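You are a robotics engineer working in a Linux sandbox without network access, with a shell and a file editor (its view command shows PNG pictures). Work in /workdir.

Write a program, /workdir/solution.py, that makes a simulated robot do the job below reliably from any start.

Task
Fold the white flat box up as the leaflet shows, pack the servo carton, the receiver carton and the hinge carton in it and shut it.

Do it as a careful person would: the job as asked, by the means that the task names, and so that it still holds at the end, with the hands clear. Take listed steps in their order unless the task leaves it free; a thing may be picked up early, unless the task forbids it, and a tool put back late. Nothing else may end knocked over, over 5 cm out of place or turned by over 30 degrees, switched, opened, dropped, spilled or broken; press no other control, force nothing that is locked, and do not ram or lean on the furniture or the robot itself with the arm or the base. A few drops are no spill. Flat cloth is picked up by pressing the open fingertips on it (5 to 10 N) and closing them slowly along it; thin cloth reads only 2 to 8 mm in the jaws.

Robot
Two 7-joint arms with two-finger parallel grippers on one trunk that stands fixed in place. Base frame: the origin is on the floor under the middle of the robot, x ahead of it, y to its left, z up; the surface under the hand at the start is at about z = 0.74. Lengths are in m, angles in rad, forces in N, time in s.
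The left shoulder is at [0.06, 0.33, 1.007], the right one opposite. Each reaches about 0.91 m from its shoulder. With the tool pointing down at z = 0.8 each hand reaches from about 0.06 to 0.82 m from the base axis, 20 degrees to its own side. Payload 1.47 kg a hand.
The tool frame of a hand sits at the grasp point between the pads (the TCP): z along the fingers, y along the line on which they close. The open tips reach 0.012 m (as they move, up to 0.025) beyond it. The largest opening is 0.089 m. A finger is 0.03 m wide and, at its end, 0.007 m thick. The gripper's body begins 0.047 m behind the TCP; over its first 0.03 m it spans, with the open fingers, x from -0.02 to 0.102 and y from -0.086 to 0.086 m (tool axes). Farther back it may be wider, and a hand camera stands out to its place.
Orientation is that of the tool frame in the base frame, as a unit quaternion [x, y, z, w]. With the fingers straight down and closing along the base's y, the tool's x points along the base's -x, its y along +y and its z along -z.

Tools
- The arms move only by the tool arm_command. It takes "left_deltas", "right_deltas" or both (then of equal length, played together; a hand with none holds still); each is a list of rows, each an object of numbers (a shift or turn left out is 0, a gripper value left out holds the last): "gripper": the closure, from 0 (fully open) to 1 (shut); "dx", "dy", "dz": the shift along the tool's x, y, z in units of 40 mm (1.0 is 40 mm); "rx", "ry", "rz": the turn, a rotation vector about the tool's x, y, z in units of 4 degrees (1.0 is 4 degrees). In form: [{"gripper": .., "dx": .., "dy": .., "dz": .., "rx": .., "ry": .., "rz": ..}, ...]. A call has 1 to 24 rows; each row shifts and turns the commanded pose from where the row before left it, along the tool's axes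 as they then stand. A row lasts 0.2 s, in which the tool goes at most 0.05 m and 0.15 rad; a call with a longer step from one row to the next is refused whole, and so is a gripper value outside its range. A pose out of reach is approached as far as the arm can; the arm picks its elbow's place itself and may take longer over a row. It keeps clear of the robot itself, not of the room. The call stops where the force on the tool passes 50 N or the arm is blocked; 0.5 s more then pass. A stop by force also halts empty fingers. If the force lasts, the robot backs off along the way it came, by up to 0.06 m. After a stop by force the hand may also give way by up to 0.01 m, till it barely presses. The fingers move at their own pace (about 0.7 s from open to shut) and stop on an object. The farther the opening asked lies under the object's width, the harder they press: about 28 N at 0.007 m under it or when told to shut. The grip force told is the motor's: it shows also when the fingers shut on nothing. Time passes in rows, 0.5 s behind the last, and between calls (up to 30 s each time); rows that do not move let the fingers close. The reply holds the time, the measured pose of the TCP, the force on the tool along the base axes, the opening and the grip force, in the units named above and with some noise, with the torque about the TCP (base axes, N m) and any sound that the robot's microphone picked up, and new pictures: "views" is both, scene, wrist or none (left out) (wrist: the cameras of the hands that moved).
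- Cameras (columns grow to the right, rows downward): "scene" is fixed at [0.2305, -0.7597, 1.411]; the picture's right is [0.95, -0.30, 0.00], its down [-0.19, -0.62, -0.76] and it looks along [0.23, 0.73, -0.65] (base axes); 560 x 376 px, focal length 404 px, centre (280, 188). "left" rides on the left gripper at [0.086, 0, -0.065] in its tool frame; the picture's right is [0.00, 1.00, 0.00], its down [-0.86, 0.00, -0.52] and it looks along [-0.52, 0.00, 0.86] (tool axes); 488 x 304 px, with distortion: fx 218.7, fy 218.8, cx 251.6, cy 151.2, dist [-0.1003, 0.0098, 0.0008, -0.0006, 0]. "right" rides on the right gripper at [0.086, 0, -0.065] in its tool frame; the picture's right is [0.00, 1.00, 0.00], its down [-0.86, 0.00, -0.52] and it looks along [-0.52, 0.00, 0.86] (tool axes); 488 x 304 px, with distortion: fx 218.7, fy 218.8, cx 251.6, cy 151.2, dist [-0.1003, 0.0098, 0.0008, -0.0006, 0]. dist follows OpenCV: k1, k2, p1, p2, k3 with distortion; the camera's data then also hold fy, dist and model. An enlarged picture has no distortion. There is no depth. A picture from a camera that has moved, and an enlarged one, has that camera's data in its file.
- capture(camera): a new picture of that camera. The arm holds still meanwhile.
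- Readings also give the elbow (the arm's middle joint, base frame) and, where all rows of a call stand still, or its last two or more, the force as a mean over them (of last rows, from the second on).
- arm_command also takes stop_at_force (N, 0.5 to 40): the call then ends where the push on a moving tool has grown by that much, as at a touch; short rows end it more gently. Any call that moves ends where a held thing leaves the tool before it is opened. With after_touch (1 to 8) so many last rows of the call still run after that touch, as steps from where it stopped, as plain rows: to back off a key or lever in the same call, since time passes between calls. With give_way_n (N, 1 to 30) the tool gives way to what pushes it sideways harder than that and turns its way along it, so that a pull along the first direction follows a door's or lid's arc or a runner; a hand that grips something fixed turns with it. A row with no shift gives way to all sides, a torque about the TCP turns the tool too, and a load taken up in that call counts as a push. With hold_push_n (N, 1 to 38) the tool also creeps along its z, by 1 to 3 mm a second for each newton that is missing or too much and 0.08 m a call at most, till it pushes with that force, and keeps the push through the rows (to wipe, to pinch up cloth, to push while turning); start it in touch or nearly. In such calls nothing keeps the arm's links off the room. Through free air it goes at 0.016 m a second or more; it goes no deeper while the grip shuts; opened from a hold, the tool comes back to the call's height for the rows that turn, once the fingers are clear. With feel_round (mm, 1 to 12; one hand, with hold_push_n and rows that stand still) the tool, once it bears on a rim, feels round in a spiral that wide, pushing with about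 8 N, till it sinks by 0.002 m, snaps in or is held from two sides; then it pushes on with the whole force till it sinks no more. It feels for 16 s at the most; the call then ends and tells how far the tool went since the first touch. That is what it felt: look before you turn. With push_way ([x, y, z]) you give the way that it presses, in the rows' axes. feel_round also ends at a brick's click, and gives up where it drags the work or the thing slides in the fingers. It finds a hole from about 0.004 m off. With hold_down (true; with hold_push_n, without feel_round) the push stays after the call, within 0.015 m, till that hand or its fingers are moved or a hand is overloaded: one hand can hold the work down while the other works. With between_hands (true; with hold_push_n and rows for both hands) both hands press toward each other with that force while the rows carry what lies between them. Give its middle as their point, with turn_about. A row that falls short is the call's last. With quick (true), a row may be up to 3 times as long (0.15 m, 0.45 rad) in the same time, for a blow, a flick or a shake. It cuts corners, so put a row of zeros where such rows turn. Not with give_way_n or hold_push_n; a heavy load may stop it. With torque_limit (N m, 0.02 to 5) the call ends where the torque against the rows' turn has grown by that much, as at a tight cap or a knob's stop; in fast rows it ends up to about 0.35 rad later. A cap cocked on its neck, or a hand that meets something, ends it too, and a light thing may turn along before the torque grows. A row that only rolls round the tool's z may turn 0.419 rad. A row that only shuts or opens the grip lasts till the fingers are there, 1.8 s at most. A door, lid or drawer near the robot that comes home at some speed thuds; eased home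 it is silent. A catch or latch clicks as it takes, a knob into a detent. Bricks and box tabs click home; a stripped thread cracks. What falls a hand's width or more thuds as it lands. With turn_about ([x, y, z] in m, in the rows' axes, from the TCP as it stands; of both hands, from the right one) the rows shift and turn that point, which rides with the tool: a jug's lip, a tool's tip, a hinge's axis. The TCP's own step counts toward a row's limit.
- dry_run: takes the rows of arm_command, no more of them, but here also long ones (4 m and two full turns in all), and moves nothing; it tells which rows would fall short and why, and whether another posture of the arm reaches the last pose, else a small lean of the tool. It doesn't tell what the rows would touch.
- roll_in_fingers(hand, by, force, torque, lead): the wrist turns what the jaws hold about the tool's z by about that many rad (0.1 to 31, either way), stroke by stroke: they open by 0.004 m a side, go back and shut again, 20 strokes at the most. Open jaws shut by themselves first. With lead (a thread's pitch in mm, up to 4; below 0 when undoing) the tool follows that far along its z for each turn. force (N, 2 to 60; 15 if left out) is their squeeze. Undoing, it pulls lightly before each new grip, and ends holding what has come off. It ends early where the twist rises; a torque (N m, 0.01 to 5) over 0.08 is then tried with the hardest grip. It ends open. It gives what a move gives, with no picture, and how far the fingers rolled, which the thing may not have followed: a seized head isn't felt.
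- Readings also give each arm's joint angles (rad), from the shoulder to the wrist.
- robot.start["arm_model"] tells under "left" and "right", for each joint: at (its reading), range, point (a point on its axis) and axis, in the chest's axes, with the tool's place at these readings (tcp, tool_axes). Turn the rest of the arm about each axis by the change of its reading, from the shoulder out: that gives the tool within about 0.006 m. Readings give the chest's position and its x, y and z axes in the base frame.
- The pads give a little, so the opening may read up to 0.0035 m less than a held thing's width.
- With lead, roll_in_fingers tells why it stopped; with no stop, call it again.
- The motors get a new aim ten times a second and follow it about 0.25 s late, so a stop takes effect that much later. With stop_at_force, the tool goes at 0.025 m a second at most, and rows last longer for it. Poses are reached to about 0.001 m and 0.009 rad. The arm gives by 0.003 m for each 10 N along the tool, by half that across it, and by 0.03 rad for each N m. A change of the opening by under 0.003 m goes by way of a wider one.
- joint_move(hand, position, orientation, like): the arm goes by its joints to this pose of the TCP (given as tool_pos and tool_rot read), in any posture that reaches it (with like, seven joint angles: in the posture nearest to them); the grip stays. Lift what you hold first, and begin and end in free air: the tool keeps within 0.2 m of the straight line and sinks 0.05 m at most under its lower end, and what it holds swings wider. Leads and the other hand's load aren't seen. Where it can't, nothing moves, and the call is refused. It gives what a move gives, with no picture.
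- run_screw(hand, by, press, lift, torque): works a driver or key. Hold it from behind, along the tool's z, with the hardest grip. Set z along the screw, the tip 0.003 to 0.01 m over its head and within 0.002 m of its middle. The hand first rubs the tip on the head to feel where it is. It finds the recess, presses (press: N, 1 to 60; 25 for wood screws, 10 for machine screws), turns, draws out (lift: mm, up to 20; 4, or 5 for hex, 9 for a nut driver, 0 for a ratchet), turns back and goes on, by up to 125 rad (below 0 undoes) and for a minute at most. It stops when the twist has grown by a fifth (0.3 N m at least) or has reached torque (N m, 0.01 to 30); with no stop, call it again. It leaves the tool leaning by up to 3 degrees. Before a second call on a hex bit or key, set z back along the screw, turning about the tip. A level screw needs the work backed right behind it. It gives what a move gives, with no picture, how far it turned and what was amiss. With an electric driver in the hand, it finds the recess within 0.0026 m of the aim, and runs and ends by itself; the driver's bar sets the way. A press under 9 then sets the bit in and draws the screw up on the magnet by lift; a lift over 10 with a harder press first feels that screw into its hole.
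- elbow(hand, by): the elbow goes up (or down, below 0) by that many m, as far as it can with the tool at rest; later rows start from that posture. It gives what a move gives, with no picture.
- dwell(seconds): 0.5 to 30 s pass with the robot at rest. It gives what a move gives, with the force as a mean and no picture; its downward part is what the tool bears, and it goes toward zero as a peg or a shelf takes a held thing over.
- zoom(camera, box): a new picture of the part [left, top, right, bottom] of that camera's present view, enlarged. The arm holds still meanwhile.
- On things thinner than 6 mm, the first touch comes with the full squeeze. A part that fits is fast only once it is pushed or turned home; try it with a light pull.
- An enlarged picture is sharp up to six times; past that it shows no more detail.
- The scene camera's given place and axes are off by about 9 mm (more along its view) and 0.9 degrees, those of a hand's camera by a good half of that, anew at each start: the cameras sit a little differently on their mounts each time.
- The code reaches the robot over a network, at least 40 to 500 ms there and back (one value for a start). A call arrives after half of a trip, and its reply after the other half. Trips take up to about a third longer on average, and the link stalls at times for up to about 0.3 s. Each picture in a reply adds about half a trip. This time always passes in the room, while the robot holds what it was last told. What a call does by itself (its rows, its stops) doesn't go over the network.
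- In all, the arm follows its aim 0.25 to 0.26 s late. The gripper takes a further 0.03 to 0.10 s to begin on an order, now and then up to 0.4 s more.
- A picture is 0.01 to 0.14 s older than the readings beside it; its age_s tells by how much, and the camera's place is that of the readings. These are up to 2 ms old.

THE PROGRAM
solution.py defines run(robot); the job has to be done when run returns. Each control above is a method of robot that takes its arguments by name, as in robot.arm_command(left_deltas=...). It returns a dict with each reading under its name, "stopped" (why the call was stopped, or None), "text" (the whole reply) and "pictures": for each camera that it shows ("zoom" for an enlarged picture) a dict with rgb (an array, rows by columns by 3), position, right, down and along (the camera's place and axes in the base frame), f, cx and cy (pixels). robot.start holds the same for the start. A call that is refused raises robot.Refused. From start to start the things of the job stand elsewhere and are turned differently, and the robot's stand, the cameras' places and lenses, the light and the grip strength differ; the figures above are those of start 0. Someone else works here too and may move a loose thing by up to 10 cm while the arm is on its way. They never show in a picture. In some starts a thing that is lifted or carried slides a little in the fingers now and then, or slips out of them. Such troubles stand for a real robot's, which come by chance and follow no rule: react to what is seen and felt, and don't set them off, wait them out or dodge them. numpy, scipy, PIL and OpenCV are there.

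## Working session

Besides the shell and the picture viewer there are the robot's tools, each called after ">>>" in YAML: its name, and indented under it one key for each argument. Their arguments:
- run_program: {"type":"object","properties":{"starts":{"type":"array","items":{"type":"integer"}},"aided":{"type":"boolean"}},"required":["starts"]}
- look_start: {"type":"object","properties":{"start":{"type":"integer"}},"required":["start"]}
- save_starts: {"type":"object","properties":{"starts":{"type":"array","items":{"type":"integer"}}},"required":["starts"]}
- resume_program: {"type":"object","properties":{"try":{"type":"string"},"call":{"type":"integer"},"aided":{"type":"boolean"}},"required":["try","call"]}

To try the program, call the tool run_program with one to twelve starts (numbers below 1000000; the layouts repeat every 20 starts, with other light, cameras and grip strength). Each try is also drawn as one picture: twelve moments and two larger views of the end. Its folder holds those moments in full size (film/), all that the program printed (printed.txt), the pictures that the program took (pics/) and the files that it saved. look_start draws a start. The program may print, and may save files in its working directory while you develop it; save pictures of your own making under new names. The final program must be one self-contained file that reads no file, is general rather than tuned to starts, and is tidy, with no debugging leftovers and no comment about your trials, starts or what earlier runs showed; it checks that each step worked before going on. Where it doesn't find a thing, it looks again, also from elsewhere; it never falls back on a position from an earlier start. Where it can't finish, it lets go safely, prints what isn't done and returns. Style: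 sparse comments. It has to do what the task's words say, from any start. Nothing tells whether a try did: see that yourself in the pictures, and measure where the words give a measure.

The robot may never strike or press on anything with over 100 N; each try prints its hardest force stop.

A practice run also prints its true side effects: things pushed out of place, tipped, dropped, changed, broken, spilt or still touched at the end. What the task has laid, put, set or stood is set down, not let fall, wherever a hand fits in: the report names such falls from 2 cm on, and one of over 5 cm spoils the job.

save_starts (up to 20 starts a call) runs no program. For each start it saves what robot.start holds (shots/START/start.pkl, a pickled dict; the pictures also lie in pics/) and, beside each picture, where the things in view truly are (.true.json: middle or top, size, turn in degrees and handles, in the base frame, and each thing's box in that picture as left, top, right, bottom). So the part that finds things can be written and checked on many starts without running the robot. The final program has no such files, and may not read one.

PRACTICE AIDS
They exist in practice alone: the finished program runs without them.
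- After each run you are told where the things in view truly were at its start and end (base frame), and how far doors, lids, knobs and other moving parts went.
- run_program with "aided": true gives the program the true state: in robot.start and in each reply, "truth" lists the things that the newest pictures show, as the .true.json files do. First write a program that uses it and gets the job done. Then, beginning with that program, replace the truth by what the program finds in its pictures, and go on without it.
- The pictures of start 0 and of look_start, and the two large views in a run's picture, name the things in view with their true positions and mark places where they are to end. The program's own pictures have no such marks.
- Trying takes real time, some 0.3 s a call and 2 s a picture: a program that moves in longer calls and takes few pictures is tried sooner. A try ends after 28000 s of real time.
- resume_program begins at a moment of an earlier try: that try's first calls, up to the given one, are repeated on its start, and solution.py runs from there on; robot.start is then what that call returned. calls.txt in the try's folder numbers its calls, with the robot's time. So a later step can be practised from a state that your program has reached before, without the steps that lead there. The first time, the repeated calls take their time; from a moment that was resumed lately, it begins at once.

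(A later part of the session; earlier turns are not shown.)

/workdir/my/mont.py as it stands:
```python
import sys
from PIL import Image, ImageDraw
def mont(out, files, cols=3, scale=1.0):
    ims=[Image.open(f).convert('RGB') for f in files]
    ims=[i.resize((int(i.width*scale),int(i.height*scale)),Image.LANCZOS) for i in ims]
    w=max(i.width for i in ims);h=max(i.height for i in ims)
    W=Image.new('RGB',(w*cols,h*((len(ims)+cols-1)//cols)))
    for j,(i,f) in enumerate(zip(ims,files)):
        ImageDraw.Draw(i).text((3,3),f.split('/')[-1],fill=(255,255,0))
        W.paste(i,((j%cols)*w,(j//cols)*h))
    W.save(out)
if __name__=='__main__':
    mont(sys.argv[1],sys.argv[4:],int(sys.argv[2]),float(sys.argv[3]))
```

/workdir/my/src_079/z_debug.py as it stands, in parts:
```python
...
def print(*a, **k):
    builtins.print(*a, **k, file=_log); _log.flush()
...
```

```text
truly, at the start (base frame, m): white flat box middle [0.484, -0.166, 0.741], turned 160.0 degrees; servo carton middle [0.342, 0.062, 0.75], turned -33.0 degrees; white flat box inside top [0.483, -0.168, 0.743], turned 160.0 degrees; receiver carton middle [0.549, 0.117, 0.749], turned 171.0 degrees; hinge carton middle [0.647, 0.102, 0.749], turned 87.0 degrees; wing rib middle [0.538, 0.204, 0.761], turned -90.0 degrees; wing rib middle [0.533, 0.232, 0.761], turned -90.0 degrees; aileron servo middle [0.377, 0.255, 0.756], turned -82.0 degrees; wing rib middle [0.541, 0.26, 0.761], turned -90.0 degrees; wing rib middle [0.535, 0.288, 0.761], turned -90.0 degrees; white flat box right front ear middle [0.406, -0.022, 0.741], turned to -0.0 degrees (shut 90.0, open 0.0); wing rib middle [0.54, 0.316, 0.761], turned -90.0 degrees; white flat box inner wall middle [0.542, -0.009, 0.741], turned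 to -0.0 degrees (shut 90.0, open 0.0); wing rib middle [0.532, 0.344, 0.761], turned -90.0 degrees; rib holder middle [0.532, 0.33, 0.747], turned -90.0 degrees; white flat box back wall middle [0.446, -0.268, 0.741], turned to -0.0 degrees (shut 90.0, open 0.0)
truly, at the end (base frame, m): white flat box middle [0.437, -0.114, 0.741], turned -180.0 degrees; servo carton middle [0.439, -0.091, 0.753], turned 0.0 degrees; white flat box inside top [0.437, -0.116, 0.743], turned -180.0 degrees; receiver carton middle [0.39, -0.141, 0.752], turned 180.0 degrees; hinge carton middle [0.487, -0.14, 0.752], turned 180.0 degrees; wing rib middle [0.538, 0.204, 0.761], turned -90.0 degrees; white flat box wall top middle [0.437, -0.036, 0.795], turned to 88.2 degrees (shut 90.0, open 0.0); wing rib middle [0.533, 0.232, 0.761], turned -90.0 degrees; aileron servo middle [0.377, 0.255, 0.756], turned -82.0 degrees; white flat box back wall middle [0.437, -0.197, 0.768], turned to 87.7 degrees (shut 90.0, open 0.0); white flat box front wall middle [0.437, -0.032, 0.768], turned to 89.5 degrees (shut 90.0, open 0.0); wing rib middle [0.541, 0.26, 0.761], turned -90.0 degrees; white flat box inner wall middle [0.437, -0.04, 0.769], turned to 91.0 degrees (shut 90.0, open 0.0); white flat box lid flap middle [0.437, -0.044, 0.771], turned to 87.1 degrees (shut 90.0, open 0.0); white flat box right back ear middle [0.37, -0.193, 0.768], turned to 89.5 degrees (shut 90.0, open 0.0); white flat box left back ear middle [0.505, -0.193, 0.768], turned to 89.5 degrees (shut 90.0, open 0.0)
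truly, parts that move: white flat box right front ear turns from 90 (shut) to 0 (open) degrees: -0 at the start, -56 to 152.2 on the way, 89.6 at the end; white flat box inner wall turns from 90 (shut) to 0 (open) degrees: -0 at the start, -0 to 128 on the way, 91 at the end; white flat box back wall turns from 90 (shut) to 0 (open) degrees: -0 at the start, -1.3 to 90.5 on the way, 87.7 at the end; white flat box lid turns from 90 (shut) to 0 (open) degrees: 0 at the start, -0.4 to 92.7 on the way, 92.7 at the end; white flat box right back ear turns from 90 (shut) to 0 (open) degrees: 0 at the start, -56 to 152.8 on the way, 89.5 at the end; white flat box right lid wing turns from 90 (shut) to 0 (open) degrees: 0 at the start, 0 to 165 on the way, 95.4 at the end; white flat box left back ear turns from 90 (shut) to 0 (open) degrees: 0 at the start, -71.1 to 151.4 on the way, 89.5 at the end; white flat box right side turns from 90 (shut) to 0 (open) degrees: 0 at the start, 0 to 154.1 on the way, 89.3 at the end
The box is folded, packed and shut.

start 4119: the program ran to its end; ended at 812 s after 413 calls; force stops 0; side effects: none; picture: runs/081_start4119/film.png
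truly, at the start (base frame, m): white flat box middle [0.415, -0.093, 0.741], turned 158.0 degrees; servo carton middle [0.328, 0.149, 0.75], turned -151.0 degrees; white flat box inside top [0.414, -0.095, 0.743], turned 158.0 degrees; receiver carton middle [0.536, 0.181, 0.749], turned 117.0 degrees; hinge carton middle [0.428, 0.206, 0.749], turned -119.0 degrees; leaflet middle [0.751, -0.122, 0.873], turned -94.0 degrees; white flat box left side middle [0.53, -0.139, 0.741], turned to 0.0 degrees (shut 90.0, open 0.0); white flat box left back ear middle [0.49, -0.239, 0.741], turned to 0.0 degrees (shut 90.0, open 0.0); white flat box left front ear middle [0.569, -0.039, 0.741], turned to -0.0 degrees (shut 90.0, open 0.0); white flat box left lid wing middle [0.44, -0.334, 0.741], turned to 0.0 degrees (shut 90.0, open 0.0); white flat box back wall middle [0.375, -0.194, 0.741], turned to -0.0 degrees (shut 90.0, open 0.0); white flat box front wall middle [0.455, 0.007, 0.741], turned to -0.0 degrees (shut 90.0, open 0.0); aileron servo middle [0.377, 0.305, 0.756], turned -82.0 degrees; white flat box wall top middle [0.466, 0.035, 0.741], turned to -0.0 degrees (shut 90.0, open 0.0); wing rib middle [0.538, 0.254, 0.761], turned -90.0 degrees; wing rib middle [0.533, 0.282, 0.761], turned -90.0 degrees
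truly, at the end (base frame, m): white flat box middle [0.436, -0.017, 0.741], turned -179.0 degrees; servo carton middle [0.436, 0.007, 0.753], turned -179.0 degrees; white flat box inside top [0.436, -0.019, 0.743], turned -179.0 degrees; receiver carton middle [0.39, -0.043, 0.752], turned -179.0 degrees; hinge carton middle [0.484, -0.043, 0.752], turned -179.0 degrees; wing rib middle [0.538, 0.254, 0.761], turned -90.0 degrees; aileron servo middle [0.377, 0.305, 0.756], turned -82.0 degrees; wing rib middle [0.533, 0.282, 0.761], turned -90.0 degrees; wing rib middle [0.541, 0.31, 0.761], turned -90.0 degrees; white flat box wall top middle [0.435, 0.061, 0.795], turned to 88.9 degrees (shut 90.0, open 0.0); wing rib middle [0.535, 0.338, 0.761], turned -90.0 degrees; white flat box back wall middle [0.437, -0.1, 0.768], turned to 87.7 degrees (shut 90.0, open 0.0); white flat box front wall middle [0.435, 0.065, 0.768], turned to 89.5 degrees (shut 90.0, open 0.0); white flat box inner wall middle [0.435, 0.057, 0.769], turned to 90.3 degrees (shut 90.0, open 0.0); white flat box lid flap middle [0.435, 0.053, 0.771], turned to 87.0 degrees (shut 90.0, open 0.0); wing rib middle [0.54, 0.366, 0.761], turned -90.0 degrees
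truly, parts that move: white flat box left side turns from 90 (shut) to 0 (open) degrees: 0 at the start, 0 to 158.5 on the way, 89.4 at the end; white flat box left back ear turns from 90 (shut) to 0 (open) degrees: 0 at the start, -70.3 to 151.4 on the way, 89.5 at the end; white flat box left front ear turns from 90 (shut) to 0 (open) degrees: -0 at the start, -70.3 to 150.5 on the way, 89.6 at the end; white flat box left lid wing turns from 90 (shut) to 0 (open) degrees: 0 at the start, 0 to 165.7 on the way, 95.9 at the end; white flat box back wall turns from 90 (shut) to 0 (open) degrees: -0 at the start, -1.4 to 90.5 on the way, 87.7 at the end; white flat box front wall turns from 90 (shut) to 0 (open) degrees: -0 at the start, -0.2 to 90.6 on the way, 89.5 at the end; white flat box wall top turns from 90 (shut) to 0 (open) degrees: -0 at the start, -0.1 to 92.9 on the way, 88.9 at the end; white flat box right front ear turns from 90 (shut) to 0 (open) degrees: -0 at the start, -66.1 to 151.7 on the way, 89.6 at the end
The box is folded, packed and shut.

start 4206: the program ran to its end; ended at 819 s after 416 calls; force stops 0; side effects: none; picture: runs/081_start4206/film.png
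truly, at the start (base frame, m): white flat box middle [0.538, -0.071, 0.741], turned 169.0 degrees; servo carton middle [0.477, 0.229, 0.75], turned 74.0 degrees; white flat box inside top [0.538, -0.073, 0.743], turned 169.0 degrees; receiver carton middle [0.644, 0.171, 0.749], turned 171.0 degrees; hinge carton middle [0.42, 0.142, 0.749], turned 152.0 degrees; white flat box right back ear middle [0.397, -0.153, 0.741], turned to 0.0 degrees (shut 90.0, open 0.0); wing rib middle [0.583, 0.332, 0.761], turned -90.0 degrees; wing rib middle [0.587, 0.304, 0.761], turned -90.0 degrees; white flat box back wall middle [0.518, -0.177, 0.741], turned to -0.0 degrees (shut 90.0, open 0.0); wing rib middle [0.591, 0.36, 0.761], turned -90.0 degrees; wing rib middle [0.585, 0.388, 0.761], turned -90.0 degrees; white flat box right side middle [0.417, -0.048, 0.741], turned to 0.0 degrees (shut 90.0, open 0.0); white flat box right lid wing middle [0.387, -0.26, 0.741], turned to 0.0 degrees (shut 90.0, open 0.0); wing rib middle [0.59, 0.416, 0.761], turned -90.0 degrees; white flat box lid middle [0.498, -0.278, 0.741], turned to 0.0 degrees (shut 90.0, open 0.0); wing rib middle [0.582, 0.444, 0.761], turned -90.0 degrees
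truly, at the end (base frame, m): white flat box middle [0.49, -0.03, 0.741], turned -180.0 degrees; servo carton middle [0.491, -0.006, 0.753], turned 1.0 degrees; white flat box inside top [0.49, -0.032, 0.743], turned -180.0 degrees; receiver carton middle [0.444, -0.056, 0.752], turned 180.0 degrees; hinge carton middle [0.538, -0.054, 0.752], turned 180.0 degrees; wing rib middle [0.587, 0.304, 0.761], turned -90.0 degrees; white flat box wall top middle [0.49, 0.049, 0.795], turned to 89.1 degrees (shut 90.0, open 0.0); wing rib middle [0.583, 0.332, 0.761], turned -90.0 degrees; aileron servo middle [0.427, 0.355, 0.756], turned -82.0 degrees; white flat box back wall middle [0.491, -0.113, 0.768], turned to 87.6 degrees (shut 90.0, open 0.0); white flat box front wall middle [0.49, 0.052, 0.768], turned to 89.5 degrees (shut 90.0, open 0.0); white flat box inner wall middle [0.49, 0.045, 0.769], turned to 90.1 degrees (shut 90.0, open 0.0); white flat box lid flap middle [0.49, 0.04, 0.773], turned to 87.4 degrees (shut 90.0, open 0.0); wing rib middle [0.591, 0.36, 0.761], turned -90.0 degrees; white flat box left back ear middle [0.558, -0.108, 0.768], turned to 89.5 degrees (shut 90.0, open 0.0); white flat box right back ear middle [0.423, -0.109, 0.768], turned to 89.5 degrees (shut 90.0, open 0.0)
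truly, parts that move: white flat box right back ear turns from 90 (shut) to 0 (open) degrees: 0 at the start, -35.8 to 151.1 on the way, 89.5 at the end; white flat box back wall turns from 90 (shut) to 0 (open) degrees: -0 at the start, -1.3 to 90.5 on the way, 87.6 at the end; white flat box right side turns from 90 (shut) to 0 (open) degrees: 0 at the start, 0 to 148.8 on the way, 89.3 at the end; white flat box right lid wing turns from 90 (shut) to 0 (open) degrees: 0 at the start, 0 to 163.2 on the way, 95 at the end; white flat box lid turns from 90 (shut) to 0 (open) degrees: 0 at the start, -0.4 to 92.3 on the way, 92.3 at the end; white flat box left back ear turns from 90 (shut) to 0 (open) degrees: 0 at the start, -73 to 152.3 on the way, 89.5 at the end; white flat box right front ear turns from 90 (shut) to 0 (open) degrees: -0 at the start, -35.9 to 152.3 on the way, 89.6 at the end; white flat box front wall turns from 90 (shut) to 0 (open) degrees: -0 at the start, -0.1 to 90.6 on the way, 89.5 at the end
The box is folded, packed and shut.
```

```bash
cd /workdir; ls runs/081_start3116/film; ls runs/081_start3815/pics | tail -70 | grep png | tr '\n' ' '; sed -n 300,390p runs/081_start3815/calls.txt | tr '\n' ';' | cut -c1-2500
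```

```text
00_0s.png
01_42s.png
02_64s.png
03_99s.png
04_146s.png
05_188s.png
06_266s.png
07_332s.png
08_459s.png
09_635s.png
10_708s.png
11_796s.png
279_right.png 287_right.png 296_right.png 300_right.png 306_right.png 317_right.png 321_left.png 327_right.png 337_right.png 346_left.png 348_left.png 352_left.png 354_left.png 358_left.png 363_left.png 371_left.png 373_left.png 377_left.png 379_left.png 384_left.png 396_right.png 399_left.png 404_left.png 406_left.png 410_left.png 414_left.png 422_left.png 424_left.png 429_left.png 431_left.png 435_left.png 439_left.png 447_left.png 451_left.png 483_right.png 300 565.6 s arm_command;301 567.8 s joint_move;302 567.9 s capture;303 572.6 s joint_move;304 572.6 s capture;305 574.0 s arm_command;306 579.0 s joint_move;307 579.8 s arm_command;308 579.8 s capture;309 580.9 s arm_command;310 580.9 s capture;311 581.8 s arm_command;312 587.2 s arm_command;313 588.9 s arm_command;314 589.0 s capture;315 590.5 s arm_command;316 593.3 s arm_command;317 595.0 s arm_command;318 595.1 s capture;319 596.0 s arm_command;320 596.9 s arm_command;321 602.1 s arm_command;322 603.6 s arm_command;323 605.0 s arm_command;324 606.2 s arm_command;325 607.9 s joint_move;326 607.9 s capture;327 612.7 s joint_move;328 612.7 s capture;329 613.6 s arm_command;330 616.8 s joint_move;331 617.5 s arm_command;332 617.6 s capture;333 618.8 s arm_command;334 618.8 s capture;335 619.7 s arm_command;336 625.1 s arm_command;337 626.8 s arm_command;338 626.9 s capture;339 628.4 s arm_command;340 630.8 s arm_command;341 631.9 s arm_command;342 633.3 s arm_command;343 635.0 s arm_command;344 636.6 s arm_command;345 637.7 s arm_command;346 639.5 s arm_command;347 641.4 s arm_command;348 642.7 s arm_command;349 645.4 s joint_move;350 645.4 s capture;351 647.5 s arm_command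;352 651.9 s joint_move;353 651.9 s capture;354 653.3 s arm_command;355 659.5 s joint_move;356 660.2 s arm_command;357 660.2 s capture;358 661.3 s arm_command;359 661.4 s capture;360 662.4 s arm_command;361 667.8 s arm_command;362 669.5 s arm_command;363 669.6 s capture;364 671.0 s arm_command;365 674.1 s arm_command;366 676.3 s arm_command;367 676.3 s capture;368 677.2 s arm_command;369 678.2 s arm_command;370 683.3 s arm_command;371 684.9 s arm_command;372 686.4 s arm_command;373 687.1 s arm_command;374 688.1 s joint_move;375 688.1 s capture;376 692.9 s joint_move;377 693.0 s capture;378 694.4 s arm_command;379 699.5 s joint_move;380 700.3 s arm_command;381 700.3 s capture;382 701.4 s arm_command;383 701.4 s capture;384 702.3 s arm_command;385 707.7 s arm_command;386 709.4 s arm_command;387 709.5 s capture;388 710.9 s arm_command;389 713.2 s arm_command;390 715.5 s arm_command;
```

```bash
cd /workdir && python3 - <<'EOF'
import glob,cv2,numpy as np
ims=[]
for d in sorted(glob.glob('runs/081_*')):
    f=sorted(glob.glob(d+'/film/11_*'))[0]; im=cv2.imread(f); im=cv2.resize(im,(480,int(480*im.shape[0]/im.shape[1])))
    cv2.putText(im,d[14:],(5,20),0,0.7,(0,255,255),2); ims.append(im)
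cv2.imwrite('my/m1.png',np.vstack([np.hstack(ims[i:i+4]) for i in (0,4,8)]))
EOF
python3 my/mont.py my/m2.png 4 0.8 $(for n in 384_left 396_right 399_left 406_left; do echo runs/081_start3815/pics/$n.png; done) $(ls runs/081_start3918/pics/*.png | tail -30 | grep -B1 -A2 right | head -4)
```

```text
(no output)
```

View /workdir/my/m1.png

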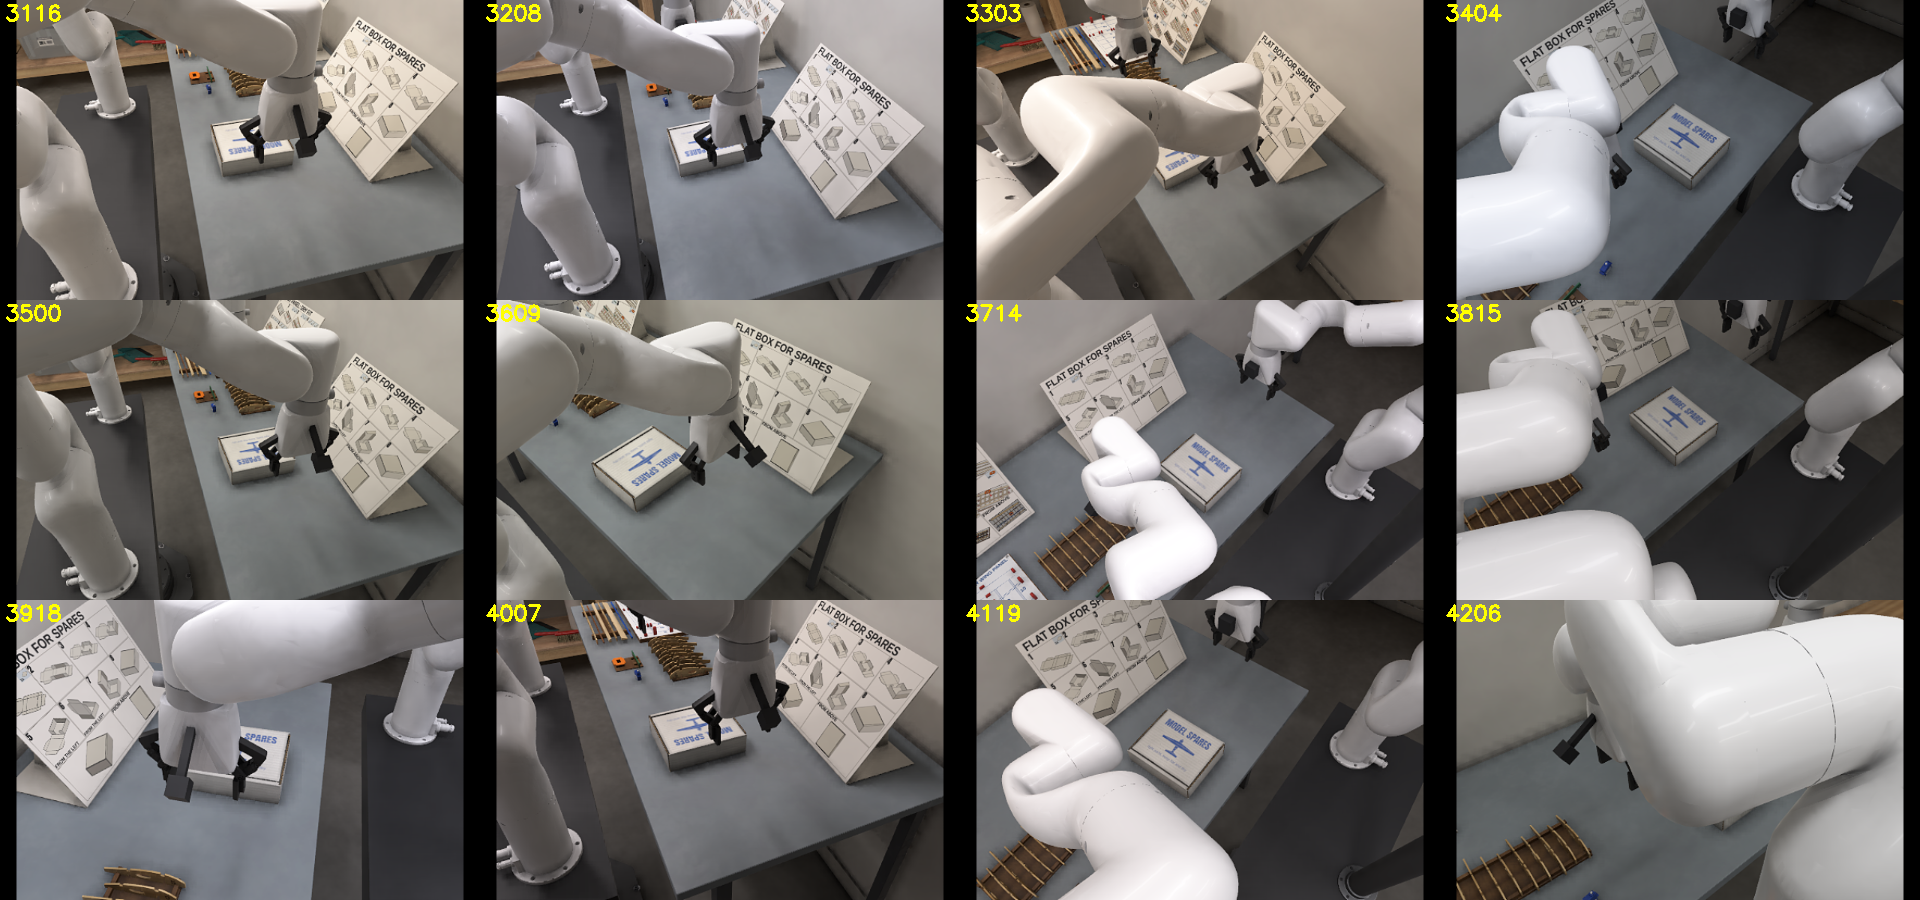

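View /workdir/my/m2.png

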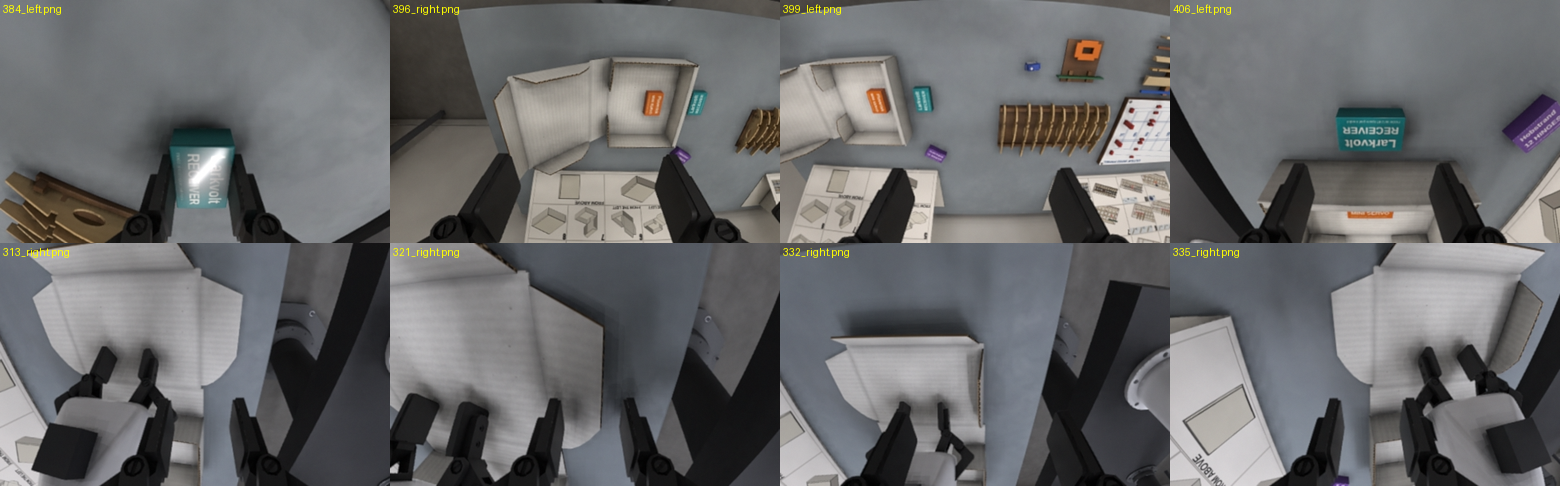

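```bash
cd /workdir && ls runs/081_start3918/pics/*.png | tail -27 | xargs -n1 basename | tr '\n' ' '; python3 my/mont.py my/m2.png 3 0.9 $(ls runs/081_start3918/pics/*.png | tail -22 | head -21 | grep -B1 -A2 right | head -4) $(ls runs/081_start4206/pics/*.png | tail -1) $(ls runs/081_start3303/pics/*.png | tail -1); ls runs/081_start3918/pics/*.png | xargs -n1 basename | tr '\n' ' ' | cut -c1-1200; cmp solution.py my/solution_081.py && cmp solution.py runs/081_start3116/solution.py && echo same
```

```text
335_right.png 341_right.png 352_right.png 356_left.png 362_right.png 372_right.png 381_left.png 383_left.png 387_left.png 389_left.png 393_left.png 397_left.png 406_left.png 408_left.png 412_left.png 414_left.png 418_left.png 422_left.png 431_left.png 433_left.png 437_left.png 439_left.png 443_left.png 447_left.png 456_left.png 459_left.png 492_right.png 000_left.png 000_right.png 000_scene.png 002_left.png 004_right.png 008_right.png 011_right.png 013_right.png 017_left.png 019_left.png 022_left.png 026_left.png 032_left.png 033_right.png 042_left.png 048_left.png 057_right.png 066_right.png 079_right.png 083_right.png 091_right.png 105_right.png 118_right.png 130_right.png 136_right.png 153_left.png 164_left.png 167_left.png 174_left.png 184_left.png 188_left.png 194_left.png 230_right.png 235_right.png 262_left.png 267_left.png 270_left.png 279_left.png 282_right.png 288_left.png 295_right.png 302_right.png 310_right.png 313_right.png 321_right.png 332_right.png 335_right.png 341_right.png 352_right.png 356_left.png 362_right.png 372_right.png 381_left.png 383_left.png 387_left.png 389_left.png 393_left.png 397_left.png 406_left.png 408_left.png 412_left.png 414_left.png 418_left.png 422_left.png 431_left.png 433_left.png 437_left.png 439_left.png 443_left.png 447_left.png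 456_left.png 459_left.png 492_right.png 
same
```

View /workdir/my/m2.png

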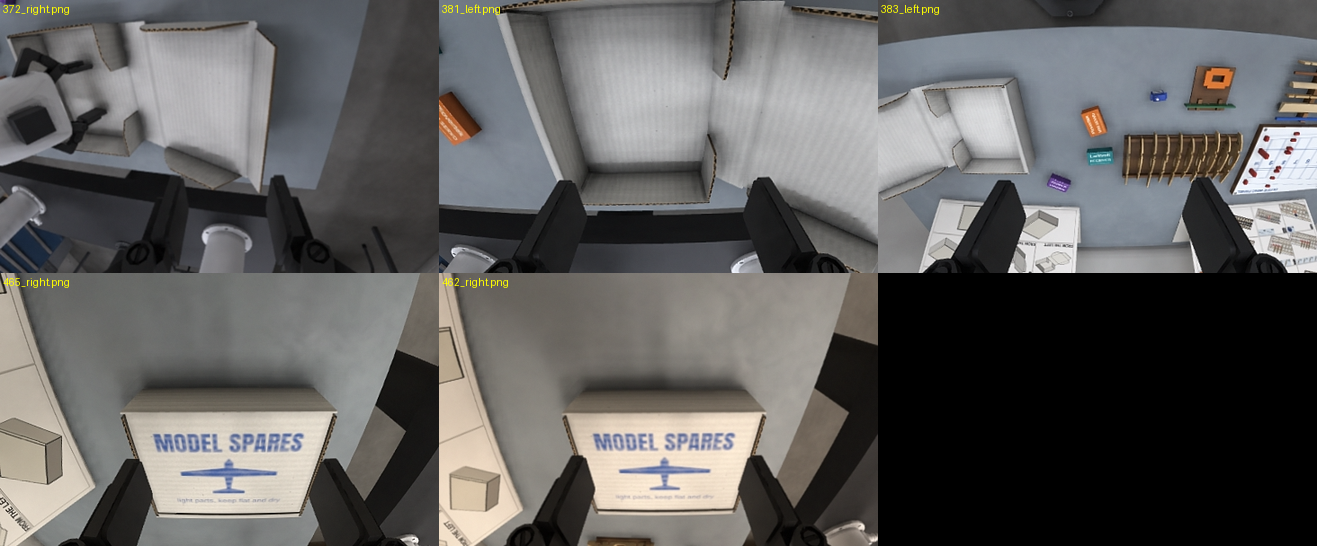

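```bash
cd /workdir && cmp solution.py my/solution_081.py && echo same && python -c "import ast;ast.parse(open('solution.py').read());print('parses')" && wc -l solution.py && grep -nE "truth|open\(|imwrite|\.save\(|pickle|DEBUG" solution.py; ls
```

```text
same
parses
1326 solution.py
__pycache__
build.sh
last.sh
log.txt
my
pics
runs
shots
solution.py
src
start0
```

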